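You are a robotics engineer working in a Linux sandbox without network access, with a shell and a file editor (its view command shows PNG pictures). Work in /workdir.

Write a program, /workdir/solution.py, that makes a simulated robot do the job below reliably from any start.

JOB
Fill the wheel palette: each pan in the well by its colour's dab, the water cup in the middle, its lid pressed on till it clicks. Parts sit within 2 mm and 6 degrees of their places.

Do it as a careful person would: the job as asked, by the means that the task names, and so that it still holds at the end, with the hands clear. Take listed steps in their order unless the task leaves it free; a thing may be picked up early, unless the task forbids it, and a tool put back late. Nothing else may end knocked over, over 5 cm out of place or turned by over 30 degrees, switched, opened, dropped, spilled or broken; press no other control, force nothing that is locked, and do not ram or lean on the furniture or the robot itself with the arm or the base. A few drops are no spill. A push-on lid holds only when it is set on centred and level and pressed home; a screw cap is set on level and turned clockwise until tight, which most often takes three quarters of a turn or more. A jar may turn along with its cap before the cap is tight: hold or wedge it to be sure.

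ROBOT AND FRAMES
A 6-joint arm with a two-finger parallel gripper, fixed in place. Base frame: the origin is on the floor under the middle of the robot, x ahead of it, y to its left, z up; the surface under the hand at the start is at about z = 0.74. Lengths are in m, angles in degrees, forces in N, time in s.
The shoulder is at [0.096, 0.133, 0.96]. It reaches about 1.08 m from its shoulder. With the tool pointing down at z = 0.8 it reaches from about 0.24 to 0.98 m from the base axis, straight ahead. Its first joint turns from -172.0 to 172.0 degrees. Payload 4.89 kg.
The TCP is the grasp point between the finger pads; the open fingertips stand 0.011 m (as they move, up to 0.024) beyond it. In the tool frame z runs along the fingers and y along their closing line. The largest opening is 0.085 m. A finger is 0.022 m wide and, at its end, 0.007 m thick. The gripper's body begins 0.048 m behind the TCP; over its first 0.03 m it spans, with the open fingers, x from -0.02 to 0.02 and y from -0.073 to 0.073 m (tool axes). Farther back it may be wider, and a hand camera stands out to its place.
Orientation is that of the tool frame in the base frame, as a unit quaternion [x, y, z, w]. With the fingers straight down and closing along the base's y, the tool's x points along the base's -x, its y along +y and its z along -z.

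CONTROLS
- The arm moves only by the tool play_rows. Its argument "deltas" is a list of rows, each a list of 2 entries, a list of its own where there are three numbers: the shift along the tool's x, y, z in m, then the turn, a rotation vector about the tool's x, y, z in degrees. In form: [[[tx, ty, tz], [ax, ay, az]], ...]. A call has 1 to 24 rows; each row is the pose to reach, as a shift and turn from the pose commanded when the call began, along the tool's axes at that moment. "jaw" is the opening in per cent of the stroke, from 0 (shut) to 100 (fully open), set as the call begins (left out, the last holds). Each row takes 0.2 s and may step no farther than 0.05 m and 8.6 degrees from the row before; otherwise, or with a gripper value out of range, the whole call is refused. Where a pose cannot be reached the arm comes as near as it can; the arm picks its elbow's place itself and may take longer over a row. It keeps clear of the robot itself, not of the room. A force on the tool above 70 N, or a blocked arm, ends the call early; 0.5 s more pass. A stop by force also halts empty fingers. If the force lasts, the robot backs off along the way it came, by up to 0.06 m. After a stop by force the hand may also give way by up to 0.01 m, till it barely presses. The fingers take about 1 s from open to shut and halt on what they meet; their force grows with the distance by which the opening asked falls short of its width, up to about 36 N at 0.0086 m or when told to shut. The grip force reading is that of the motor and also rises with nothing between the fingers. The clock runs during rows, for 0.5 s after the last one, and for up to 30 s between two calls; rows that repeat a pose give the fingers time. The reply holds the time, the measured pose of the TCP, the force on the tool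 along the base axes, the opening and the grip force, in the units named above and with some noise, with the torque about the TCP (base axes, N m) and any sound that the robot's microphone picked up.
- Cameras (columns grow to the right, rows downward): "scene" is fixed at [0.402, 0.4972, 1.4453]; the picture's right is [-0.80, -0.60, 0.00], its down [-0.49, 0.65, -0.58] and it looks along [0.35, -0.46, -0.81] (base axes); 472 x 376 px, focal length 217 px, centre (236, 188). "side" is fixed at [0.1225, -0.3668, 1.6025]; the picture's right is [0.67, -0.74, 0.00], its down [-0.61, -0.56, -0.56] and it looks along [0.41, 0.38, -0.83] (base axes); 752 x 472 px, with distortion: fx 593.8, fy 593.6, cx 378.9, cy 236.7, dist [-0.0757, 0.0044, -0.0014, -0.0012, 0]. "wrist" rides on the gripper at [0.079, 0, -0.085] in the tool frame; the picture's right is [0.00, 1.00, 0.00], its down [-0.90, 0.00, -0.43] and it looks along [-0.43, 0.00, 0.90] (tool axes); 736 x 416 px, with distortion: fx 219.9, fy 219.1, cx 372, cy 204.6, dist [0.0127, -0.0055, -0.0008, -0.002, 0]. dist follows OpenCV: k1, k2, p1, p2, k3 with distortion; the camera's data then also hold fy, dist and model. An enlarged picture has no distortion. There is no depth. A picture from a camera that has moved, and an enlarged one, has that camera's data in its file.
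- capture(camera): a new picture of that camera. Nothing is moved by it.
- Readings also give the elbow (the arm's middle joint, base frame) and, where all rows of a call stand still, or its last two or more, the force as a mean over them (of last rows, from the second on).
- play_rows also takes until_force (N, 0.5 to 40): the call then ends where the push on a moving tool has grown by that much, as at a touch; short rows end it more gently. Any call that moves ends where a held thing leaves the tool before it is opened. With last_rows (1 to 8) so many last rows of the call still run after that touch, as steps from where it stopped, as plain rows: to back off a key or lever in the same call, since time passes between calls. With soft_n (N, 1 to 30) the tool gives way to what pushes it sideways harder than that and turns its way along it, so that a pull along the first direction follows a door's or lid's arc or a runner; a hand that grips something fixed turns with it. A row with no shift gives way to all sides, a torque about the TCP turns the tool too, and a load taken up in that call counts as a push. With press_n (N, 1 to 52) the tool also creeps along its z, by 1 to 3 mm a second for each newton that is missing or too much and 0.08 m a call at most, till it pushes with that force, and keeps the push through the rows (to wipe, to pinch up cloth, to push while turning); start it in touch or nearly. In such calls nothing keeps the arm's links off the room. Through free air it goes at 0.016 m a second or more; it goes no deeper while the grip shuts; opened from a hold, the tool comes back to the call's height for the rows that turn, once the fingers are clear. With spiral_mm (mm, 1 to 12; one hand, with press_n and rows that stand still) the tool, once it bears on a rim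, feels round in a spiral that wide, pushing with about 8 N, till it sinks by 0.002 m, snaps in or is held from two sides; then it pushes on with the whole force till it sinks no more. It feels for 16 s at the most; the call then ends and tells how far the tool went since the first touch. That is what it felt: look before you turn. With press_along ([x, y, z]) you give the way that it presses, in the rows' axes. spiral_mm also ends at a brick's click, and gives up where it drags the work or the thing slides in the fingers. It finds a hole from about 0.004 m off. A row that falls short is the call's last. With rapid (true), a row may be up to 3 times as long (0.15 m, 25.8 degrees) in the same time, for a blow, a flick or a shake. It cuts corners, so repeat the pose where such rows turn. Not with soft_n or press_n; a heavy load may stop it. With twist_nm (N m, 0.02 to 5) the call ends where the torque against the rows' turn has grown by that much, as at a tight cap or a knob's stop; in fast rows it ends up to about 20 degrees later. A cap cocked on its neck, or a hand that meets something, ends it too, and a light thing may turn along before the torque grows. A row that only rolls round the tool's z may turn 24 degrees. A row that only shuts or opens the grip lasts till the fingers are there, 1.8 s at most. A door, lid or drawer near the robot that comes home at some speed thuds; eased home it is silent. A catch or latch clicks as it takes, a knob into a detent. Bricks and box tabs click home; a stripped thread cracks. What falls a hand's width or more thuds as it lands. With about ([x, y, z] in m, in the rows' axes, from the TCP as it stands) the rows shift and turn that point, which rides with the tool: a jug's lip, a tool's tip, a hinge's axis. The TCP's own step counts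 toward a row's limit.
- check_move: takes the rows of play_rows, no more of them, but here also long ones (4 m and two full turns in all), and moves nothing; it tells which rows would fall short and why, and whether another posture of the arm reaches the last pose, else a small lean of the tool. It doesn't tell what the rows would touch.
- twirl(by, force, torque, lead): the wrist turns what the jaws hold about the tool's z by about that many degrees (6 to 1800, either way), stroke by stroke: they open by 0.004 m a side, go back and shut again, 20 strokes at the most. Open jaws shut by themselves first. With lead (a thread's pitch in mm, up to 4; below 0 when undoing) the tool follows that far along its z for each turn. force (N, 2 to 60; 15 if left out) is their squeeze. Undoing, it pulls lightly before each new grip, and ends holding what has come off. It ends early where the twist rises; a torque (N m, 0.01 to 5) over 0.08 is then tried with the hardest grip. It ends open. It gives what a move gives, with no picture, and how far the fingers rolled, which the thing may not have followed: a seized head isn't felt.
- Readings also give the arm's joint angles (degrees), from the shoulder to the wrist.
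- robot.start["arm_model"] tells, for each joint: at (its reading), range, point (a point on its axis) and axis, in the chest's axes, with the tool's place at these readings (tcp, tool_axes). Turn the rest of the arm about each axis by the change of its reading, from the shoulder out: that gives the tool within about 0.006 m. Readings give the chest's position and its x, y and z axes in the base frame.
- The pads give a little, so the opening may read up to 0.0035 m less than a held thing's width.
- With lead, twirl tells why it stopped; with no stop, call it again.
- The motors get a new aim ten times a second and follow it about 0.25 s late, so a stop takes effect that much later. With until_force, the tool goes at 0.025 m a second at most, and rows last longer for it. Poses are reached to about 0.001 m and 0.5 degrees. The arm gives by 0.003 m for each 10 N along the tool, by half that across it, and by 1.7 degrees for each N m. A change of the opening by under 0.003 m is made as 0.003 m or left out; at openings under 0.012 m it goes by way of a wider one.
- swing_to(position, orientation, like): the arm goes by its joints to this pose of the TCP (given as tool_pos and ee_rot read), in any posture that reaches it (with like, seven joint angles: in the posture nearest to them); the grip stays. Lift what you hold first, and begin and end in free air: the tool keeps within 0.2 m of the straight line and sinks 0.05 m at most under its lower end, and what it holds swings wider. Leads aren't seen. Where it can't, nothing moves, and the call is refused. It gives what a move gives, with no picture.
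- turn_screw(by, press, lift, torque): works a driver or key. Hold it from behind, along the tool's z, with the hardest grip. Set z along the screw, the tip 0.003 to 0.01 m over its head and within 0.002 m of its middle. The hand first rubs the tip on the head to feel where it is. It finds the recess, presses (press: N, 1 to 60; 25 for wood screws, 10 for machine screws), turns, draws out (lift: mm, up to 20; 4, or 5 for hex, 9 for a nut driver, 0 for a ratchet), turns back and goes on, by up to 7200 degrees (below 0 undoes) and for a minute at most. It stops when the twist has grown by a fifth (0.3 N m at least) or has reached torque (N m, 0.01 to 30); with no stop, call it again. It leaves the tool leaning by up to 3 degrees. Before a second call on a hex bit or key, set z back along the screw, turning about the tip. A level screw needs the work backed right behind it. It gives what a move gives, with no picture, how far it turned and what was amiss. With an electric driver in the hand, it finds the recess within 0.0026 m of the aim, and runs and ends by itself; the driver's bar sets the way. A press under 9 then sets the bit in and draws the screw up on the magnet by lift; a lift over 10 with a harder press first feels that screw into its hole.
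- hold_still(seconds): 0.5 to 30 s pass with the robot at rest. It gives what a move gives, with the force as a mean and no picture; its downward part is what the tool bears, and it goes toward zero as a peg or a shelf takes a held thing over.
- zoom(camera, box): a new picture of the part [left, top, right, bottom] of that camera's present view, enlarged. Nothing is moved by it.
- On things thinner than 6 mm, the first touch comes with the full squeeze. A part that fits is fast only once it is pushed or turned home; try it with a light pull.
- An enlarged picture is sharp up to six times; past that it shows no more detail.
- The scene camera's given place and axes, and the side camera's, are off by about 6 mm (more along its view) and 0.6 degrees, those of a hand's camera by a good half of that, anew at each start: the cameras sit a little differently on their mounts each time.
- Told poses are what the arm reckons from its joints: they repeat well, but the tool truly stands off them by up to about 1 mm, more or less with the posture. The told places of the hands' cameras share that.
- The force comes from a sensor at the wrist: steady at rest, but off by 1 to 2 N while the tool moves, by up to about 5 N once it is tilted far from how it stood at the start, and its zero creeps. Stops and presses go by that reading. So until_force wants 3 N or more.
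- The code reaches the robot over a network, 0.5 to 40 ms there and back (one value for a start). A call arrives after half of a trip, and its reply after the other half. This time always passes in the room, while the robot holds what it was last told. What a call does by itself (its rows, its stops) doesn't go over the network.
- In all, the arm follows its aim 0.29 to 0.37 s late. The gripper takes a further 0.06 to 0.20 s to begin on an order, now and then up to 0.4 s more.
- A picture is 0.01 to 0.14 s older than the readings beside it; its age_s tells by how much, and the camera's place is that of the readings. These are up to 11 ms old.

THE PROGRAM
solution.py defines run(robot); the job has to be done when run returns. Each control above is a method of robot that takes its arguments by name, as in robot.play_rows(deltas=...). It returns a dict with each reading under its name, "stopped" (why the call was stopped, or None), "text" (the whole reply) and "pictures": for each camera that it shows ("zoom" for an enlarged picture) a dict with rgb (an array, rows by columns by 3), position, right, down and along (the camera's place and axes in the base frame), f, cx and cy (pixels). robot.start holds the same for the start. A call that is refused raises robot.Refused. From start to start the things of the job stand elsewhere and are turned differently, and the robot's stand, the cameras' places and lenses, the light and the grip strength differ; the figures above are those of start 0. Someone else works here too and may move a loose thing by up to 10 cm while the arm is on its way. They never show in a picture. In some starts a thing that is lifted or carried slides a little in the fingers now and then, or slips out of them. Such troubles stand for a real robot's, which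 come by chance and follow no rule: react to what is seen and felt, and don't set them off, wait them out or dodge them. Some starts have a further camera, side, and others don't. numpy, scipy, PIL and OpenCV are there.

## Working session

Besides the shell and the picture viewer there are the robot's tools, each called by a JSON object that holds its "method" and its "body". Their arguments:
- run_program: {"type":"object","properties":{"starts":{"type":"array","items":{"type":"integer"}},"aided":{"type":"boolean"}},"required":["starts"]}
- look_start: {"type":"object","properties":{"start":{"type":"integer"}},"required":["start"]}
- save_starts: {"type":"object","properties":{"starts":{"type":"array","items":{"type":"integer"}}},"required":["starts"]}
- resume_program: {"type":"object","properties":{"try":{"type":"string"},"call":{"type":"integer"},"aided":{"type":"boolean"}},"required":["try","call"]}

Start 0 reads:
t: 0.0
tool_pos: [0.56, 0.0049, 1.0648]
ee_rot: [0.001, 1.0, -0.001, -0.001]
wrist_force: [0.0, 0.0, 0.0]
moment: [0.0, 0.0, 0.0]
grip_width: 0.0852
finger_force: 0.0
joint angles: [-14.9, -0.3, 0.0, 101.7, 101.4, 90.1, -14.9]
elbow: [0.06, 0.007, 1.385]
chest position: [0.0, 0.0, 0.96]
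chest axes: [[1.0, 0.0, 0.0], [0.0, 1.0, 0.0], [0.0, 0.0, 1.0]]
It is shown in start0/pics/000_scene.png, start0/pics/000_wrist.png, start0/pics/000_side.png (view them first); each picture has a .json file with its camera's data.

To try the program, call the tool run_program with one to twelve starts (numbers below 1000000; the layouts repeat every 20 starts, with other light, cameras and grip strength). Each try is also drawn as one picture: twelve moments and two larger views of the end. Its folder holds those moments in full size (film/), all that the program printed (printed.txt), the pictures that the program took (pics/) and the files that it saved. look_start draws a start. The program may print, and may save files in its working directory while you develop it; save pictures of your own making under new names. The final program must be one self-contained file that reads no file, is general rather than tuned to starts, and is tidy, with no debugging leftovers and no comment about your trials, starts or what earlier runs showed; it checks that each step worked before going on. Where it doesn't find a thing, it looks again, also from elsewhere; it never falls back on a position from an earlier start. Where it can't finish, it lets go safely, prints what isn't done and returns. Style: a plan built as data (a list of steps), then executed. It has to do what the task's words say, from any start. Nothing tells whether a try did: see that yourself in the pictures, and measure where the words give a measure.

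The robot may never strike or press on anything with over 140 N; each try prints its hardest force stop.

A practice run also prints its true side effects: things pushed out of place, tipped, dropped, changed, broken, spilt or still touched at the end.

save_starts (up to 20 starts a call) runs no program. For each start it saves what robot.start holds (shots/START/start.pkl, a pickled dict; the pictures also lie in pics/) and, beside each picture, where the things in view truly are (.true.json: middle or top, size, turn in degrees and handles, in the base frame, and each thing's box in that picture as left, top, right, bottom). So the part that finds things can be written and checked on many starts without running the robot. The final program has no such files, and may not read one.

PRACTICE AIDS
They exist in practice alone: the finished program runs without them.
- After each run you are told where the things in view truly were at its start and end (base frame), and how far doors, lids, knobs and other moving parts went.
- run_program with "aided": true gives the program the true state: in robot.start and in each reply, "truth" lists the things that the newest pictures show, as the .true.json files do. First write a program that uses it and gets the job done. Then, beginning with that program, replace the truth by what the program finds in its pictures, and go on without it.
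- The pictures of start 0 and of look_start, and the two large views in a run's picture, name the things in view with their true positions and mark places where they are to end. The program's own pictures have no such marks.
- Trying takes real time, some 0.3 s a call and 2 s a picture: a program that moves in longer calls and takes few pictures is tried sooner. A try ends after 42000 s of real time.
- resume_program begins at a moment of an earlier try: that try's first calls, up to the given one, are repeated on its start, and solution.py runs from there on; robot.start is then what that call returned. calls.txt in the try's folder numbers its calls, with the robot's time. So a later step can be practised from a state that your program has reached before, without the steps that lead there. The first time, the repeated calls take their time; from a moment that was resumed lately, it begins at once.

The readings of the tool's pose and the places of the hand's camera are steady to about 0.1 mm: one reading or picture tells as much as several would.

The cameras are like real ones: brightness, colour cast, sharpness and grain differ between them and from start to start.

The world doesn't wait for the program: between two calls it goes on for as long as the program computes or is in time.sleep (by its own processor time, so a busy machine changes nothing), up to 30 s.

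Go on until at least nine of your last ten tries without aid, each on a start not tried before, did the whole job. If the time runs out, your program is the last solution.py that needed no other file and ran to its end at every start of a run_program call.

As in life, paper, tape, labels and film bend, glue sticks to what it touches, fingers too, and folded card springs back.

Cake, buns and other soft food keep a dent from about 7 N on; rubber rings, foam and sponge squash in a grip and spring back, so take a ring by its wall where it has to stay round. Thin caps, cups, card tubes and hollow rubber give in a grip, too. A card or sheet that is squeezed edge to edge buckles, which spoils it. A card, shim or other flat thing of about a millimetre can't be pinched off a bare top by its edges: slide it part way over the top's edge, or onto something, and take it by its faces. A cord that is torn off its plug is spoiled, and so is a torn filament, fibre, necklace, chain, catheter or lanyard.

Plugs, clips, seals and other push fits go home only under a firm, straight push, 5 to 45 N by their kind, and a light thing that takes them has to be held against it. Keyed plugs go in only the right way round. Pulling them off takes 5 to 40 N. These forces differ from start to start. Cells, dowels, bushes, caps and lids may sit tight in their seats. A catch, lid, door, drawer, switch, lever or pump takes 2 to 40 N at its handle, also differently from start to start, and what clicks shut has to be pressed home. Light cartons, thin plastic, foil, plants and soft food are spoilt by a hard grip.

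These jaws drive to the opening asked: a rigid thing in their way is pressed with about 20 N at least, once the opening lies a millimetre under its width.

```bash
cd /workdir; ls -laR . | head -50; cat start0/pics/*.json; nproc; python3 -V; python3 -c "import cv2, scipy, numpy; print(cv2.__version__, scipy.__version__, numpy.__version__)"
```

```text
.:
total 16
drwxr-xr-x  4 agent agent 4096 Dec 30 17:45 .
drwxr-xr-x 22 root  root  4096 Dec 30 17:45 ..
drwxr-xr-x  2 agent agent 4096 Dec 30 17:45 pics
drwxr-xr-x  3 agent agent 4096 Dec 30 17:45 start0

./pics:
total 8
drwxr-xr-x 2 agent agent 4096 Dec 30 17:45 .
drwxr-xr-x 4 agent agent 4096 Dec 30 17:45 ..

./start0:
total 12
drwxr-xr-x 3 agent agent 4096 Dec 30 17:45 .
drwxr-xr-x 4 agent agent 4096 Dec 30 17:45 ..
drwxr-xr-x 2 agent agent 4096 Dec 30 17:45 pics

./start0/pics:
total 1192
drwxr-xr-x 2 agent agent   4096 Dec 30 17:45 .
drwxr-xr-x 3 agent agent   4096 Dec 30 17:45 ..
-rw-r--r-- 1 agent agent    198 Jan  1  1970 000_scene.json
-rw-r--r-- 1 agent agent 283273 Jan  1  1970 000_scene.png
-rw-r--r-- 1 agent agent    277 Jan  1  1970 000_side.json
-rw-r--r-- 1 agent agent 546770 Jan  1  1970 000_side.png
-rw-r--r-- 1 agent agent    275 Jan  1  1970 000_wrist.json
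-rw-r--r-- 1 agent agent 362681 Jan  1  1970 000_wrist.png
{"position": [0.402, 0.4972, 1.4453], "right": [-0.7963, -0.6049, 0.0], "down": [-0.4913, 0.6467, -0.5835], "along": [0.3529, -0.4646, -0.8121], "f": 216.9, "cx": 236.0, "cy": 188.0, "age_s": 0.031}{"position": [0.1225, -0.3668, 1.6025], "right": [0.6726, -0.74, 0.0], "down": [-0.6132, -0.5574, -0.5598], "along": [0.4143, 0.3766, -0.8286], "f": 593.8, "cx": 378.9, "cy": 236.7, "fy": 593.6, "dist": [-0.0757, 0.0044, -0.0014, -0.0012, 0], "model": "radial", "age_s": 0.056}{"position": [0.4813, 0.0054, 1.151], "right": [0.0011, 1.0, -0.0008], "down": [0.9036, -0.0007, 0.4285], "along": [0.4285, -0.0011, -0.9036], "f": 219.9, "cx": 372.0, "cy": 204.6, "fy": 219.1, "dist": [0.0127, -0.0055, -0.0008, -0.002, 0], "model": "radial", "age_s": 0.031}2
Python 3.13.15
4.12.0 1.16.1 2.3.5
```

View /workdir/start0/pics/000_scene.png

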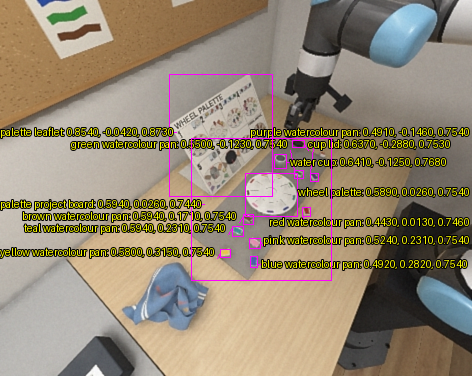

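View /workdir/start0/pics/000_wrist.png

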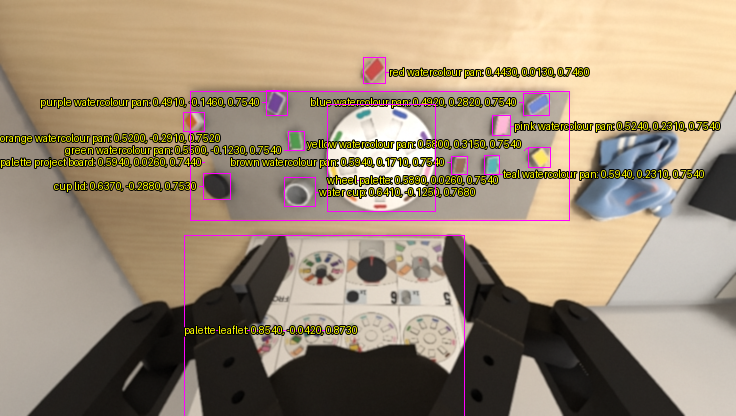

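View /workdir/start0/pics/000_side.png

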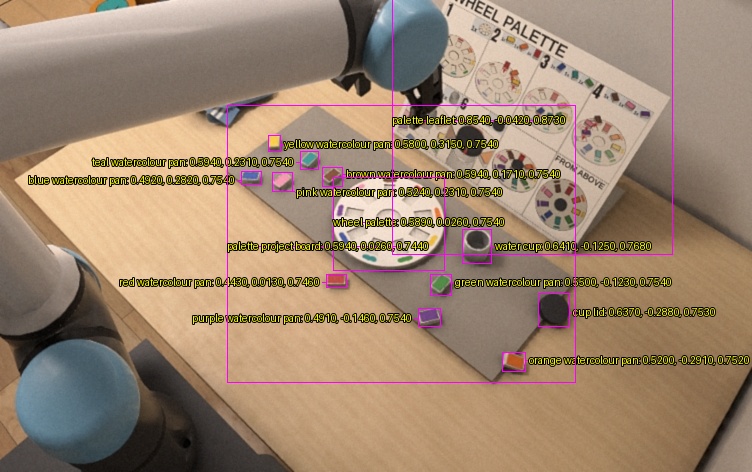

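{"method": "save_starts", "body": {"starts": [0,1,2,3,4,5,6,7,8,9,10,11,12,13,14,15,16,17,18,19]}}

```text
shots/0: start.pkl, pics/000_scene.true.json, pics/000_wrist.true.json, pics/000_side.true.json
shots/1: start.pkl, pics/000_scene.true.json, pics/000_wrist.true.json, pics/000_side.true.json
shots/2: start.pkl, pics/000_scene.true.json, pics/000_wrist.true.json, pics/000_side.true.json
shots/3: start.pkl, pics/000_scene.true.json, pics/000_wrist.true.json, pics/000_side.true.json
shots/4: start.pkl, pics/000_scene.true.json, pics/000_wrist.true.json, pics/000_side.true.json
shots/5: start.pkl, pics/000_scene.true.json, pics/000_wrist.true.json, pics/000_side.true.json
shots/6: start.pkl, pics/000_scene.true.json, pics/000_wrist.true.json, pics/000_side.true.json
shots/7: start.pkl, pics/000_scene.true.json, pics/000_wrist.true.json, pics/000_side.true.json
shots/8: start.pkl, pics/000_scene.true.json, pics/000_wrist.true.json, pics/000_side.true.json
shots/9: start.pkl, pics/000_scene.true.json, pics/000_wrist.true.json, pics/000_side.true.json
shots/10: start.pkl, pics/000_scene.true.json, pics/000_wrist.true.json, pics/000_side.true.json
shots/11: start.pkl, pics/000_scene.true.json, pics/000_wrist.true.json, pics/000_side.true.json
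shots/12: start.pkl, pics/000_scene.true.json, pics/000_wrist.true.json, pics/000_side.true.json
shots/13: start.pkl, pics/000_scene.true.json, pics/000_wrist.true.json, pics/000_side.true.json
shots/14: start.pkl, pics/000_scene.true.json, pics/000_wrist.true.json, pics/000_side.true.json
shots/15: start.pkl, pics/000_scene.true.json, pics/000_wrist.true.json, pics/000_side.true.json
shots/16: start.pkl, pics/000_scene.true.json, pics/000_wrist.true.json, pics/000_side.true.json
shots/17: start.pkl, pics/000_scene.true.json, pics/000_wrist.true.json, pics/000_side.true.json
shots/18: start.pkl, pics/000_scene.true.json, pics/000_wrist.true.json, pics/000_side.true.json
shots/19: start.pkl, pics/000_scene.true.json, pics/000_wrist.true.json, pics/000_side.true.json
```

{"method": "look_start", "body": {"start": 1}}

```text
t: 0.0
tool_pos: [0.5715, 0.0607, 0.9908]
ee_rot: [0.0, 1.0, 0.0, 0.001]
wrist_force: [0.0, 0.0, 0.0]
moment: [0.0, 0.0, 0.0]
grip_width: 0.0851
finger_force: 0.1
joint angles: [-8.4, 4.7, 0.0, 107.9, 112.7, 90.0, -8.3]
elbow: [0.096, 0.002, 1.384]
chest position: [0.0, -0.0001, 0.9601]
chest axes: [[1.0, 0.0004, 0.0], [-0.0004, 1.0, 0.0], [0.0, 0.0, 1.0]]
pictures: runs/002_start1/pics/000_scene.png, runs/002_start1/pics/000_wrist.png, runs/002_start1/pics/000_side.png
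```

```bash
cd /workdir; ls -R shots/0 runs; cat shots/0/pics/000_side.true.json | python3 -m json.tool --compact; python3 -c "
import pickle
d=pickle.load(open('shots/0/start.pkl','rb'))
for k,v in d.items():
    if k=='pictures':
        for c,p in v.items(): print(c,{a:(b.shape if a=='rgb' else b) for a,b in p.items()})
    else: print(k,repr(v))
"
```

```text
runs:
002_start1

runs/002_start1:
pics

runs/002_start1/pics:
000_scene.json
000_scene.png
000_side.json
000_side.png
000_wrist.json
000_wrist.png

shots/0:
pics
start.pkl

shots/0/pics:
000_scene.json
000_scene.png
000_scene.true.json
000_side.json
000_side.png
000_side.true.json
000_wrist.json
000_wrist.png
000_wrist.true.json
{"time_s":0.0,"things":[{"name":"red watercolour pan","centre":[0.443,0.013,0.746],"size":[0.031,0.02,0.012],"yaw":-48.0,"tilt":0,"foot_top_z":[0.74,0.752],"box":[326,274,346,287]},{"name":"orange watercolour pan","centre":[0.52,-0.291,0.752],"size":[0.031,0.02,0.012],"yaw":119.0,"tilt":21,"foot_top_z":[0.74,0.764],"box":[502,352,525,371]},{"name":"yellow watercolour pan","centre":[0.58,0.315,0.754],"size":[0.031,0.02,0.012],"yaw":45.0,"tilt":0,"foot_top_z":[0.748,0.76],"box":[268,135,280,151]},{"name":"green watercolour pan","centre":[0.55,-0.123,0.754],"size":[0.031,0.02,0.012],"yaw":-178.0,"tilt":0,"foot_top_z":[0.748,0.76],"box":[430,274,451,295]},{"name":"teal watercolour pan","centre":[0.594,0.231,0.754],"size":[0.031,0.02,0.012],"yaw":8.0,"tilt":0,"foot_top_z":[0.748,0.76],"box":[300,151,318,169]},{"name":"blue watercolour pan","centre":[0.492,0.282,0.754],"size":[0.031,0.02,0.012],"yaw":126.0,"tilt":0,"foot_top_z":[0.748,0.76],"box":[241,171,261,184]},{"name":"purple watercolour pan","centre":[0.491,-0.146,0.754],"size":[0.031,0.02,0.012],"yaw":-33.0,"tilt":0,"foot_top_z":[0.748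,0.76],"box":[418,308,440,326]},{"name":"pink watercolour pan","centre":[0.524,0.231,0.754],"size":[0.031,0.02,0.012],"yaw":2.0,"tilt":0,"foot_top_z":[0.748,0.76],"box":[272,172,292,191]},{"name":"brown watercolour pan","centre":[0.594,0.171,0.754],"size":[0.031,0.02,0.012],"yaw":-1.0,"tilt":0,"foot_top_z":[0.748,0.76],"box":[322,167,342,186]},{"name":"water cup","centre":[0.641,-0.125,0.768],"size":[0.044,0.044,0.04],"yaw":-108.0,"tilt":0,"foot_top_z":[0.748,0.788],"box":[462,229,491,263]},{"name":"cup lid","centre":[0.637,-0.288,0.753],"size":[0.051,0.05,0.012],"yaw":93.0,"tilt":17,"foot_top_z":[0.74,0.767],"box":[538,293,569,326]},{"name":"wheel palette","centre":[0.589,0.026,0.754],"size":[0.195,0.194,0.012],"yaw":-90.0,"tilt":0,"foot_top_z":[0.748,0.76],"box":[333,177,444,270]},{"name":"palette project board","centre":[0.594,0.026,0.744],"size":[0.62,0.24,0.008],"yaw":-90.0,"tilt":0,"foot_top_z":[0.74,0.748],"box":[227,105,575,382]},{"name":"palette leaflet","centre":[0.854,-0.042,0.873],"size":[0.42,0.193,0.265],"yaw":-91.0,"tilt":0,"foot_top_z":[0.74,1.005],"box":[392,-11,672,254]}]}
stopped None
text 't: 0.0\ntool_pos: [0.56, 0.0049, 1.0648]\nee_rot: [0.001, 1.0, -0.001, -0.001]\nwrist_force: [0.0, 0.0, 0.0]\nmoment: [0.0, 0.0, 0.0]\ngrip_width: 0.0852\nfinger_force: 0.0\njoint angles: [-14.9, -0.3, 0.0, 101.7, 101.4, 90.1, -14.9]\nelbow: [0.06, 0.007, 1.385]\nchest position: [0.0, 0.0, 0.96]\nchest axes: [[1.0, 0.0, 0.0], [0.0, 1.0, 0.0], [0.0, 0.0, 1.0]]'
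t 0.0
tool_pos [0.56, 0.0049, 1.0648]
ee_rot [0.001, 1.0, -0.001, -0.001]
wrist_force [0.0, 0.0, 0.0]
moment [0.0, 0.0, 0.0]
grip_width 0.0852
finger_force 0.0
joint angles [-14.9, -0.3, 0.0, 101.7, 101.4, 90.1, -14.9]
elbow [0.06, 0.007, 1.385]
chest position [0.0, 0.0, 0.96]
chest axes [[1.0, 0.0, 0.0], [0.0, 1.0, 0.0], [0.0, 0.0, 1.0]]
scene {'position': array([0.402 , 0.4972, 1.4453]), 'right': array([-0.7963, -0.6049,  0.    ]), 'down': array([-0.4913,  0.6467, -0.5835]), 'along': array([ 0.3529, -0.4646, -0.8121]), 'f': 216.9, 'cx': 236.0, 'cy': 188.0, 'age_s': 0.031, 'rgb': (376, 472, 3)}
wrist {'position': array([0.4813, 0.0054, 1.151 ]), 'right': array([ 1.1e-03,  1.0e+00, -8.0e-04]), 'down': array([ 9.036e-01, -7.000e-04,  4.285e-01]), 'along': array([ 0.4285, -0.0011, -0.9036]), 'f': 219.9, 'cx': 372.0, 'cy': 204.6, 'fy': 219.1, 'dist': array([ 0.0127, -0.0055, -0.0008, -0.002 ,  0.    ]), 'model': 'radial', 'age_s': 0.031, 'rgb': (416, 736, 3)}
side {'position': array([ 0.1225, -0.3668,  1.6025]), 'right': array([ 0.6726, -0.74  ,  0.    ]), 'down': array([-0.6132, -0.5574, -0.5598]), 'along': array([ 0.4143,  0.3766, -0.8286]), 'f': 593.8, 'cx': 378.9, 'cy': 236.7, 'fy': 593.6, 'dist': array([-0.0757,  0.0044, -0.0014, -0.0012,  0.    ]), 'model': 'radial', 'age_s': 0.056, 'rgb': (472, 752, 3)}
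arm_model {'at': [-14.94, -0.29, 0.0, 101.73, 101.39, 90.07, -14.86], 'range': [[-170.0, 170.0], [-95.0, 112.0], [0.0, 0.0], [2.0, 164.0], [-66.0, 273.0], [-170.0, 170.0], [-175.0, 175.0]], 'point': [[0.06, 0.0, 0.0], [0.0956, 0.1333, 0.0], [0.0956, 0.1333, 0.0], [0.0598, 0.0073, 0.425], [0.431, -0.0918, 0.3472], [0.4637, 0.0309, 0.3472], [0.5602, 0.0051, 0.2471]], 'axis': [[0.0, 0.0, 1.0], [0.2579, 0.9662, 0.0], [0.0, 0.0, 0.0], [0.2579, 0.9662, 0.0], [-0.2579, -0.9662, 0.0], [-0.9662, 0.2579, 0.0011], [-0.0014, -0.001, -1.0]], 'slides': [False, False, False, False, False, False, False], 'tcp': [0.56, 0.0049, 0.105], 'tool_axes': [[-1.0, 0.0014, 0.0014], [0.0014, 1.0, -0.001], [-0.0014, -0.001, -1.0]]}
```

View /workdir/runs/002_start1/pics/000_side.png

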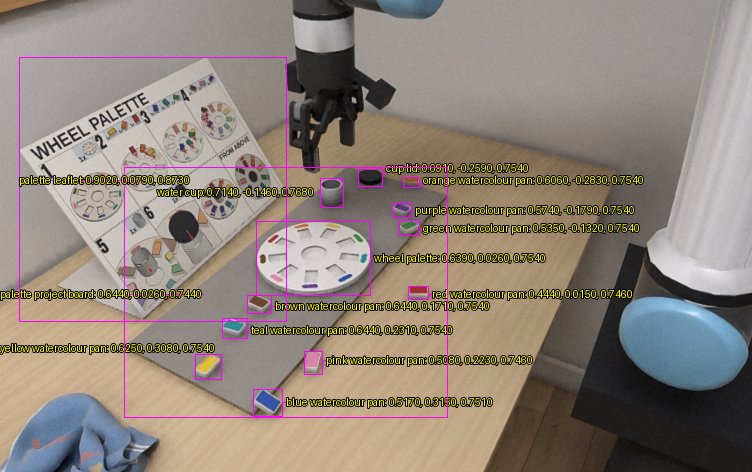

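View /workdir/shots/1/pics/000_wrist.png

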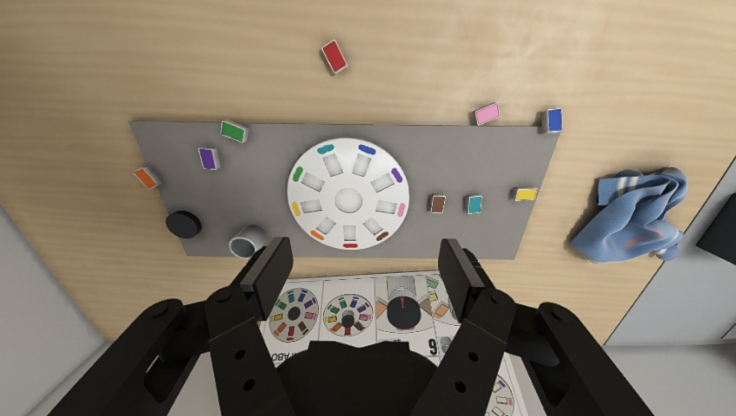

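```bash
cd /workdir; python3 -c "
import json,pickle
for s in range(20):
    d=pickle.load(open(f'shots/{s}/start.pkl','rb'))
    th={}
    for c in ['scene','wrist','side']:
        for t in json.load(open(f'shots/{s}/pics/000_{c}.true.json'))['things']: th[t['name']]=t
    print('START',s,d['tool_pos'],d['ee_rot'],list(d['pictures']), [ (p['rgb'].shape,p['f']) for p in d['pictures'].values()])
    for n,t in th.items(): print('   ',n[:14].ljust(14),t['centre'],t['size'],t['yaw'],t['tilt'],t['foot_top_z'])
" > /tmp/all.txt; head -150 /tmp/all.txt
```

```text
START 0 [0.56, 0.0049, 1.0648] [0.001, 1.0, -0.001, -0.001] ['scene', 'wrist', 'side'] [((376, 472, 3), 216.9), ((416, 736, 3), 219.9), ((472, 752, 3), 593.8)]
    red watercolou [0.443, 0.013, 0.746] [0.031, 0.02, 0.012] -48.0 0 [0.74, 0.752]
    orange waterco [0.52, -0.291, 0.752] [0.031, 0.02, 0.012] 119.0 21 [0.74, 0.764]
    yellow waterco [0.58, 0.315, 0.754] [0.031, 0.02, 0.012] 45.0 0 [0.748, 0.76]
    green watercol [0.55, -0.123, 0.754] [0.031, 0.02, 0.012] -178.0 0 [0.748, 0.76]
    teal watercolo [0.594, 0.231, 0.754] [0.031, 0.02, 0.012] 8.0 0 [0.748, 0.76]
    blue watercolo [0.492, 0.282, 0.754] [0.031, 0.02, 0.012] 126.0 0 [0.748, 0.76]
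    purple waterco [0.491, -0.146, 0.754] [0.031, 0.02, 0.012] -33.0 0 [0.748, 0.76]
    pink watercolo [0.524, 0.231, 0.754] [0.031, 0.02, 0.012] 2.0 0 [0.748, 0.76]
    brown watercol [0.594, 0.171, 0.754] [0.031, 0.02, 0.012] -1.0 0 [0.748, 0.76]
    water cup      [0.641, -0.125, 0.768] [0.044, 0.044, 0.04] -108.0 0 [0.748, 0.788]
    cup lid        [0.637, -0.288, 0.753] [0.051, 0.05, 0.012] 93.0 17 [0.74, 0.767]
    wheel palette  [0.589, 0.026, 0.754] [0.195, 0.194, 0.012] -90.0 0 [0.748, 0.76]
    palette projec [0.594, 0.026, 0.744] [0.62, 0.24, 0.008] -90.0 0 [0.74, 0.748]
    palette leafle [0.854, -0.042, 0.873] [0.42, 0.193, 0.265] -91.0 0 [0.74, 1.005]
START 1 [0.5715, 0.0607, 0.9908] [0.0, 1.0, 0.0, 0.001] ['scene', 'wrist', 'side'] [((376, 472, 3), 193.8), ((416, 736, 3), 219.9), ((472, 752, 3), 578.4)]
    red watercolou [0.444, 0.015, 0.746] [0.031, 0.02, 0.012] 28.0 0 [0.74, 0.752]
    orange waterco [0.606, -0.283, 0.754] [0.031, 0.02, 0.012] 24.0 0 [0.748, 0.76]
    yellow waterco [0.625, 0.308, 0.754] [0.031, 0.02, 0.012] -87.0 0 [0.748, 0.76]
    green watercol [0.535, -0.132, 0.754] [0.031, 0.02, 0.012] -112.0 0 [0.748, 0.76]
    teal watercolo [0.644, 0.231, 0.754] [0.031, 0.02, 0.012] 8.0 0 [0.748, 0.76]
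    blue watercolo [0.517, 0.315, 0.751] [0.031, 0.02, 0.012] -174.0 23 [0.74, 0.763]
    purple waterco [0.574, -0.179, 0.754] [0.031, 0.02, 0.012] -5.0 0 [0.748, 0.76]
    pink watercolo [0.508, 0.223, 0.746] [0.031, 0.02, 0.012] -66.0 0 [0.74, 0.752]
    brown watercol [0.644, 0.171, 0.754] [0.031, 0.02, 0.012] -1.0 0 [0.748, 0.76]
    water cup      [0.714, -0.146, 0.768] [0.044, 0.044, 0.04] 178.0 0 [0.748, 0.788]
    cup lid        [0.691, -0.259, 0.754] [0.051, 0.05, 0.012] 31.0 0 [0.748, 0.76]
    wheel palette  [0.639, 0.026, 0.754] [0.195, 0.194, 0.012] -90.0 0 [0.748, 0.76]
    palette projec [0.644, 0.026, 0.744] [0.62, 0.24, 0.008] -90.0 0 [0.74, 0.748]
    palette leafle [0.902, 0.079, 0.873] [0.42, 0.193, 0.265] -85.0 0 [0.74, 1.005]
START 2 [0.4547, 0.3064, 0.9981] [-0.001, 1.0, 0.001, -0.001] ['scene', 'wrist', 'side'] [((376, 472, 3), 177.9), ((416, 736, 3), 219.9), ((472, 752, 3), 516.1)]
    red watercolou [0.564, 0.135, 0.754] [0.031, 0.02, 0.012] 115.0 0 [0.748, 0.76]
    orange waterco [0.534, -0.254, 0.754] [0.031, 0.02, 0.012] 177.0 0 [0.748, 0.76]
    yellow waterco [0.661, 0.252, 0.754] [0.031, 0.02, 0.012] 22.0 0 [0.748, 0.76]
    green watercol [0.513, -0.066, 0.751] [0.031, 0.02, 0.012] 177.0 20 [0.74, 0.761]
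    teal watercolo [0.653, 0.2, 0.754] [0.031, 0.02, 0.012] -6.0 0 [0.748, 0.76]
    blue watercolo [0.587, 0.297, 0.751] [0.031, 0.02, 0.012] 41.0 18 [0.74, 0.762]
    purple waterco [0.601, -0.218, 0.754] [0.031, 0.02, 0.012] 33.0 0 [0.748, 0.76]
    pink watercolo [0.574, 0.219, 0.754] [0.031, 0.02, 0.012] 18.0 0 [0.748, 0.76]
    brown watercol [0.727, 0.11, 0.754] [0.031, 0.02, 0.012] -22.0 0 [0.748, 0.76]
    water cup      [0.674, -0.184, 0.768] [0.044, 0.044, 0.04] -90.0 0 [0.748, 0.788]
    cup lid        [0.685, -0.264, 0.754] [0.051, 0.05, 0.012] -132.0 0 [0.748, 0.76]Traceback (most recent call last):
  File "<string>", line 9, in <module>
    for n,t in th.items(): print('   ',n[:14].ljust(14),t['centre'],t['size'],t['yaw'],t['tilt'],t['foot_top_z'])
                                                                    ~^^^^^^^^
KeyError: 'size'
```

```bash
cd /workdir; tail -n +151 /tmp/all.txt
```

```text
(no output)
```

```bash
cd /workdir; python3 -c "
import json,pickle
for s in range(20):
    d=pickle.load(open(f'shots/{s}/start.pkl','rb'))
    th={}
    for c in ['scene','wrist','side']:
        for t in json.load(open(f'shots/{s}/pics/000_{c}.true.json'))['things']: th[t['name']]=t
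    print('START',s,d['tool_pos'],[ (p['rgb'].shape[:2],p['f']) for p in d['pictures'].values()])
    for n,t in th.items():
        if 'size' not in t: print('   ',t); continue
        print('  ',n[:9].ljust(9),*t['centre'],t['yaw'],t['tilt'] or '', '' if t['size'] in ([0.031,0.02,0.012],[0.044,0.044,0.04],[0.051,0.05,0.012],[0.62,0.24,0.008]) else t['size'])
" > /tmp/all.txt; tail -n +31 /tmp/all.txt
```

```text
START 2 [0.4547, 0.3064, 0.9981] [((376, 472), 177.9), ((416, 736), 219.9), ((472, 752), 516.1)]
   red water 0.564 0.135 0.754 115.0  
   orange wa 0.534 -0.254 0.754 177.0  
   yellow wa 0.661 0.252 0.754 22.0  
   green wat 0.513 -0.066 0.751 177.0 20 
   teal wate 0.653 0.2 0.754 -6.0  
   blue wate 0.587 0.297 0.751 41.0 18 
   purple wa 0.601 -0.218 0.754 33.0  
   pink wate 0.574 0.219 0.754 18.0  
   brown wat 0.727 0.11 0.754 -22.0  
   water cup 0.674 -0.184 0.768 -90.0  
   cup lid   0.685 -0.264 0.754 -132.0  
    {'name': 'painting cloth', 'centre': [0.661, 0.457, 0.76], 'corners': [[0.588, 0.495, 0.749], [0.602, 0.376, 0.747], [0.727, 0.377, 0.747], [0.755, 0.563, 0.758]], 'top_z': 0.794, 'own_corners': [[0.643, 0.454, 0.741], [0.602, 0.376, 0.747], [0.706, 0.427, 0.741], [0.755, 0.563, 0.758]], 'lies_open': 0.29, 'box': [273, 81, 352, 153]}
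   wheel pal 0.639 -0.024 0.754 -90.0  [0.195, 0.194, 0.012]
START 3 [0.3697, 0.3695, 1.042] [((376, 472), 226.2), ((416, 736), 219.9), ((472, 752), 539.2)]
   red water 0.566 0.122 0.754 -127.0  
   orange wa 0.531 -0.27 0.754 -42.0  
   yellow wa 0.648 0.271 0.754 -4.0  
   green wat 0.583 -0.161 0.754 171.0  
   teal wate 0.718 0.176 0.754 -44.0  
   blue wate 0.562 0.263 0.754 -67.0  
   purple wa 0.577 -0.244 0.754 -104.0  
   pink wate 0.533 0.179 0.754 -23.0  
   brown wat 0.637 0.139 0.754 -58.0  
   water cup 0.752 -0.223 0.768 130.0  
   cup lid   0.734 -0.347 0.751 96.0 12 
    {'name': 'painting cloth', 'centre': [0.661, 0.457, 0.76], 'corners': [[0.588, 0.494, 0.749], [0.602, 0.376, 0.747], [0.727, 0.376, 0.747], [0.756, 0.563, 0.758]], 'top_z': 0.794, 'own_corners': [[0.643, 0.454, 0.741], [0.602, 0.376, 0.747], [0.706, 0.427, 0.741], [0.756, 0.563, 0.758]], 'lies_open': 0.29, 'box': [272, 86, 351, 155]}
START 4 [0.5044, 0.2391, 1.074] [((376, 472), 215.4), ((416, 736), 219.9), ((472, 752), 522.3)]
   red water 0.676 0.161 0.754 -88.0  
   orange wa 0.764 -0.308 0.754 106.0  
   yellow wa 0.864 0.278 0.754 5.0  
   green wat 0.696 -0.173 0.754 -139.0  
   teal wate 0.846 0.199 0.754 -69.0  
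   blue wate 0.724 0.241 0.754 9.0  
   purple wa 0.724 -0.229 0.754 -5.0  
   pink wate 0.693 0.201 0.754 1.0  
   brown wat 0.856 0.149 0.754 138.0  
   water cup 0.857 -0.18 0.768 134.0  
   cup lid   0.891 -0.26 0.754 40.0  
START 5 [0.5498, 0.0448, 1.0813] [((376, 472), 182.9), ((416, 736), 219.9), ((472, 752), 546.8)]
   red water 0.674 0.071 0.754 -6.0  
   orange wa 0.704 -0.339 0.754 -5.0  
   yellow wa 0.812 0.213 0.754 -175.0  
   green wat 0.674 -0.219 0.754 9.0  
   teal wate 0.822 0.118 0.754 -132.0  
   blue wate 0.648 0.206 0.754 146.0  
   purple wa 0.674 -0.279 0.754 -5.0  
   pink wate 0.697 0.144 0.754 -152.0  
   brown wat 0.813 0.065 0.754 -144.0  
   water cup 0.728 -0.259 0.768 6.0  
   cup lid   0.796 -0.374 0.754 154.0  
   wheel pal 0.739 -0.074 0.754 -90.0  [0.195, 0.194, 0.012]
   palette p 0.744 -0.074 0.744 -90.0  
START 6 [0.5639, -0.1013, 1.0878] [((376, 472), 206.3), ((416, 736), 219.9), ((472, 752), 569.0)]
   red water 0.595 0.261 0.746 154.0  
   orange wa 0.711 -0.196 0.746 174.0  
   yellow wa 0.744 0.391 0.754 2.0  
   green wat 0.645 -0.075 0.754 130.0  
   teal wate 0.753 0.343 0.754 -154.0  
   blue wate 0.61 0.335 0.75 -48.0 16 
   purple wa 0.711 -0.137 0.754 108.0  
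   pink wate 0.674 0.331 0.754 2.0  
   brown wat 0.744 0.271 0.754 -1.0  
   water cup 0.804 -0.031 0.768 -176.0  
   cup lid   0.855 -0.181 0.751 -97.0 13 
   wheel pal 0.739 0.126 0.754 -90.0  [0.195, 0.194, 0.012]
   palette p 0.744 0.126 0.744 -90.0  
START 7 [0.3342, 0.3431, 1.0173] [((376, 472), 226.4), ((416, 736), 219.9), ((472, 752), 593.8)]
   red water 0.575 0.198 0.754 -2.0  
   orange wa 0.545 -0.28 0.754 86.0  
   yellow wa 0.699 0.341 0.752 64.0 23 
   green wat 0.574 -0.119 0.754 9.0  
   teal wate 0.661 0.242 0.754 93.0  
   blue wate 0.623 0.312 0.754 -17.0  
   purple wa 0.542 -0.177 0.754 30.0  
   pink wate 0.574 0.231 0.754 2.0  
   brown wat 0.752 0.19 0.754 -105.0  
   water cup 0.701 -0.125 0.768 9.0  
   cup lid   0.677 -0.272 0.754 63.0  
    {'name': 'painting cloth', 'centre': [0.661, 0.507, 0.76], 'corners': [[0.588, 0.544, 0.749], [0.602, 0.426, 0.747], [0.727, 0.426, 0.747], [0.756, 0.613, 0.758]], 'top_z': 0.794, 'own_corners': [[0.643, 0.504, 0.741], [0.602, 0.426, 0.747], [0.706, 0.477, 0.741], [0.756, 0.613, 0.758]], 'lies_open': 0.29, 'box': [118, 410, 269, 483]}
START 8 [0.4056, -0.1924, 1.0393] [((376, 472), 190.9), ((416, 736), 219.9), ((472, 752), 593.8)]
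   red water 0.635 0.282 0.754 117.0  
   orange wa 0.661 -0.157 0.754 176.0  
   yellow wa 0.721 0.441 0.752 108.0 25 
   green wat 0.674 -0.019 0.754 9.0  
   teal wate 0.793 0.32 0.754 136.0  
   blue wate 0.611 0.369 0.751 16.0 20 
   purple wa 0.674 -0.079 0.754 -5.0  
   pink wate 0.674 0.331 0.754 2.0  
   brown wat 0.744 0.271 0.754 -1.0  
   water cup 0.742 -0.054 0.768 45.0  
   cup lid   0.748 -0.177 0.754 38.0  
START 9 [0.6108, 0.1117, 1.0123] [((376, 472), 242.6), ((416, 736), 219.9), ((472, 752), 561.9)]
   red water 0.655 0.26 0.754 -151.0  
   orange wa 0.643 -0.143 0.754 138.0  
   yellow wa 0.833 0.362 0.754 28.0  
   green wat 0.652 -0.005 0.754 -159.0  
   teal wate 0.847 0.311 0.754 165.0  
   blue wate 0.682 0.419 0.754 -35.0  
   purple wa 0.645 -0.075 0.754 -17.0  
   pink wate 0.692 0.345 0.754 -86.0  
   brown wat 0.744 0.271 0.754 -1.0  
   water cup 0.832 -0.044 0.768 101.0  
   cup lid   0.739 -0.12 0.754 -171.0  
   wheel pal 0.739 0.126 0.754 -90.0  [0.195, 0.194, 0.012]
   palette p 0.744 0.126 0.744 -90.0  
   palette l 0.981 0.149 0.873 -89.0  [0.42, 0.193, 0.265]
START 10 [0.3004, 0.3247, 1.022] [((376, 472), 220.4), ((416, 736), 219.9), ((472, 752), 593.8)]
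   red water 0.496 0.091 0.746 136.0  
   orange wa 0.61 -0.271 0.754 177.0  
   yellow wa 0.727 0.274 0.754 42.0  
   green wat 0.624 -0.119 0.754 9.0  
   teal wate 0.713 0.222 0.754 -59.0  
   blue wate 0.599 0.312 0.754 129.0  
   purple wa 0.624 -0.179 0.754 -5.0  
   pink wate 0.578 0.234 0.754 -78.0  
   brown wat 0.708 0.16 0.754 76.0  
   water cup 0.75 -0.162 0.768 -22.0  
   cup lid   0.806 -0.239 0.754 -44.0  
START 11 [0.447, 0.2241, 1.0704] [((376, 472), 207.3), ((416, 736), 219.9), ((472, 752), 507.7)]
   red water 0.535 0.104 0.754 101.0  
   orange wa 0.529 -0.299 0.754 142.0  
   yellow wa 0.71 0.207 0.754 -47.0  
   green wat 0.556 -0.161 0.754 -146.0  
   teal wate 0.644 0.181 0.754 8.0  
   blue wate 0.565 0.278 0.754 -162.0  
   purple wa 0.558 -0.235 0.754 -121.0  
   pink wate 0.574 0.181 0.754 2.0  
   brown wat 0.622 0.124 0.754 -148.0  
   water cup 0.729 -0.206 0.768 -120.0  
   cup lid   0.717 -0.349 0.751 63.0 12 
    {'name': 'painting cloth', 'centre': [0.661, 0.457, 0.76], 'corners': [[0.588, 0.494, 0.749], [0.602, 0.376, 0.747], [0.727, 0.376, 0.747], [0.756, 0.563, 0.758]], 'top_z': 0.794, 'own_corners': [[0.643, 0.454, 0.741], [0.602, 0.376, 0.747], [0.706, 0.427, 0.741], [0.756, 0.563, 0.758]], 'lies_open': 0.29, 'box': [227, 457, 337, 487]}
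   wheel pal 0.639 -0.024 0.754 -90.0  [0.195, 0.194, 0.012]
START 12 [0.443, -0.3701, 1.0555] [((376, 472), 228.3), ((416, 736), 219.9), ((472, 752), 593.8)]
   red water 0.624 0.092 0.754 -125.0  
   orange wa 0.611 -0.396 0.746 -174.0  
   yellow wa 0.662 0.231 0.754 77.0  
   green wat 0.594 -0.214 0.754 -90.0  
   teal wate 0.685 0.145 0.754 102.0  
   blue wate 0.572 0.244 0.75 -170.0 31 
   purple wa 0.621 -0.269 0.754 92.0  
   pink wate 0.617 0.171 0.754 176.0  
   brown wat 0.81 0.101 0.754 -13.0  
   water cup 0.692 -0.22 0.768 103.0  
   cup lid   0.774 -0.31 0.754 60.0  
START 13 [0.5332, 0.1232, 1.0217] [((376, 472), 204.1), ((416, 736), 219.9), ((472, 752), 593.8)]
   red water 0.531 0.138 0.754 137.0  
   orange wa 0.584 -0.303 0.754 132.0  
   yellow wa 0.727 0.261 0.754 -119.0  
   green wat 0.591 -0.152 0.754 -169.0  
   teal wate 0.677 0.176 0.754 78.0  
   blue wate 0.614 0.247 0.754 80.0  
   purple wa 0.57 -0.217 0.754 98.0  
   pink wate 0.53 0.271 0.754 -121.0  
   brown wat 0.644 0.121 0.754 -1.0  
   water cup 0.704 -0.202 0.768 14.0  
   cup lid   0.69 -0.341 0.752 121.0 15 
   wheel pal 0.639 -0.024 0.754 -90.0  [0.195, 0.194, 0.012]
   palette p 0.644 -0.024 0.744 -90.0  
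   palette l 0.884 0.009 0.873 -89.0  [0.42, 0.193, 0.265]
    {'name': 'painting cloth', 'centre': [0.661, 0.457, 0.76], 'corners': [[0.588, 0.495, 0.749], [0.602, 0.376, 0.747], [0.727, 0.377, 0.747], [0.755, 0.563, 0.758]], 'top_z': 0.794, 'own_corners': [[0.643, 0.454, 0.741], [0.602, 0.376, 0.747], [0.706, 0.427, 0.741], [0.755, 0.563, 0.758]], 'lies_open': 0.29, 'box': [117, 344, 257, 434]}
START 14 [0.3181, 0.3356, 0.9903] [((376, 472), 159.4), ((416, 736), 219.9), ((472, 752), 561.0)]
   red water 0.5 0.092 0.746 -99.0  
   orange wa 0.658 -0.211 0.754 -57.0  
   yellow wa 0.732 0.346 0.754 136.0  
   green wat 0.66 -0.057 0.754 5.0  
   teal wate 0.712 0.292 0.754 -165.0  
   blue wate 0.595 0.335 0.754 -102.0  
   purple wa 0.626 -0.144 0.754 141.0  
   pink wate 0.649 0.279 0.754 170.0  
   brown wat 0.694 0.221 0.754 -1.0  
   water cup 0.745 -0.1 0.768 104.0  
   cup lid   0.804 -0.21 0.754 -1.0  
START 15 [0.5523, 0.0961, 1.0098] [((376, 472), 217.6), ((416, 736), 219.9), ((472, 752), 593.8)]
   red water 0.525 0.106 0.754 -141.0  
   orange wa 0.572 -0.317 0.754 -177.0  
   yellow wa 0.687 0.298 0.746 173.0  
   green wat 0.608 -0.176 0.754 -11.0  
   teal wate 0.644 0.181 0.754 8.0  
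   blue wate 0.545 0.231 0.754 162.0  
   purple wa 0.552 -0.221 0.754 -59.0  
   pink wate 0.574 0.181 0.754 2.0  
   brown wat 0.695 0.155 0.754 -44.0  
   water cup 0.711 -0.169 0.768 -32.0  
   cup lid   0.72 -0.268 0.754 -8.0  
   wheel pal 0.639 -0.024 0.754 -90.0  [0.195, 0.194, 0.012]
   palette p 0.644 -0.024 0.744 -90.0  
   palette l 0.901 -0.06 0.873 -96.0  [0.42, 0.193, 0.265]
START 16 [0.5496, 0.1066, 0.9917] [((376, 472), 177.8), ((416, 736), 219.9), ((472, 752), 553.0)]
   red water 0.494 0.221 0.754 -36.0  
   orange wa 0.479 -0.229 0.754 147.0  
   yellow wa 0.664 0.355 0.754 157.0  
   green wat 0.524 -0.069 0.754 9.0  
   teal wate 0.594 0.281 0.754 8.0  
   blue wate 0.509 0.35 0.754 -161.0  
   purple wa 0.486 -0.147 0.754 45.0  
   pink wate 0.548 0.296 0.754 70.0  
   brown wat 0.645 0.255 0.754 95.0  
   water cup 0.683 -0.086 0.768 -179.0  
   cup lid   0.575 -0.216 0.754 139.0  
   wheel pal 0.589 0.076 0.754 -90.0  [0.195, 0.194, 0.012]
   palette p 0.594 0.076 0.744 -90.0  
   palette l 0.841 0.019 0.873 -89.0  [0.42, 0.193, 0.265]
START 17 [0.6155, -0.0677, 1.0169] [((376, 472), 198.7), ((416, 736), 219.9), ((472, 752), 552.0)]
   red water 0.528 0.176 0.754 146.0  
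   orange wa 0.538 -0.278 0.754 37.0  
   yellow wa 0.727 0.27 0.754 -105.0  
   green wat 0.536 -0.17 0.754 -104.0  
   teal wate 0.627 0.221 0.754 -122.0  
   blue wate 0.573 0.315 0.754 178.0  
   purple wa 0.61 -0.19 0.754 -136.0  
   pink wate 0.53 0.226 0.754 -22.0  
   brown wat 0.704 0.199 0.754 34.0  
   water cup 0.754 -0.16 0.768 -177.0  
   cup lid   0.702 -0.279 0.754 -127.0  
   wheel pal 0.639 0.026 0.754 -90.0  [0.195, 0.194, 0.012]
   palette p 0.644 0.026 0.744 -90.0  
   palette l 0.889 0.001 0.873 -90.0  [0.42, 0.193, 0.265]
START 18 [0.5753, -0.0516, 1.0516] [((376, 472), 189.5), ((416, 736), 219.9), ((472, 752), 561.6)]
   red water 0.696 0.109 0.754 -160.0  
   orange wa 0.77 -0.332 0.754 -55.0  
   yellow wa 0.856 0.219 0.754 -79.0  
   green wat 0.686 -0.182 0.754 -131.0  
   teal wate 0.822 0.159 0.754 -104.0  
   blue wate 0.689 0.265 0.754 68.0  
   purple wa 0.681 -0.231 0.754 18.0  
   pink wate 0.724 0.181 0.754 2.0  
   brown wat 0.88 0.113 0.754 -31.0  
   water cup 0.865 -0.211 0.768 81.0  
   cup lid   0.876 -0.349 0.751 84.0 12 
   wheel pal 0.789 -0.024 0.754 -90.0  [0.195, 0.194, 0.012]
   palette p 0.794 -0.024 0.744 -90.0  
START 19 [0.5557, -0.0719, 1.0766] [((376, 472), 223.6), ((416, 736), 219.9), ((472, 752), 588.4)]
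   red water 0.436 0.221 0.746 78.0  
   orange wa 0.599 -0.216 0.754 94.0  
   yellow wa 0.664 0.385 0.754 -90.0  
   green wat 0.574 -0.069 0.754 9.0  
   teal wate 0.644 0.281 0.754 8.0  
   blue wate 0.52 0.324 0.753 -27.0 25 
   purple wa 0.574 -0.129 0.754 -5.0  
   pink wate 0.574 0.281 0.754 2.0  
   brown wat 0.644 0.221 0.754 -1.0  
   water cup 0.691 -0.081 0.768 83.0  
   cup lid   0.654 -0.227 0.754 6.0  
   wheel pal 0.639 0.076 0.754 -90.0  [0.195, 0.194, 0.012]
   palette p 0.644 0.076 0.744 -90.0  
```

```bash
cd /workdir; mkdir -p v; python3 -c "
from PIL import Image
for cam,sc in (('wrist',0.66),('side',0.66),('scene',1)):
    ims=[Image.open(f'shots/{s}/pics/000_{cam}.png') for s in range(20)]
    w,h=ims[0].size; w=int(w*sc);h=int(h*sc)
    M=Image.new('RGB',(w*4,h*5))
    for i,im in enumerate(ims): M.paste(im.resize((w,h),Image.LANCZOS),((i%4)*w,(i//4)*h))
    M.save(f'v/m_{cam}.png')
"
```

```text
(no output)
```

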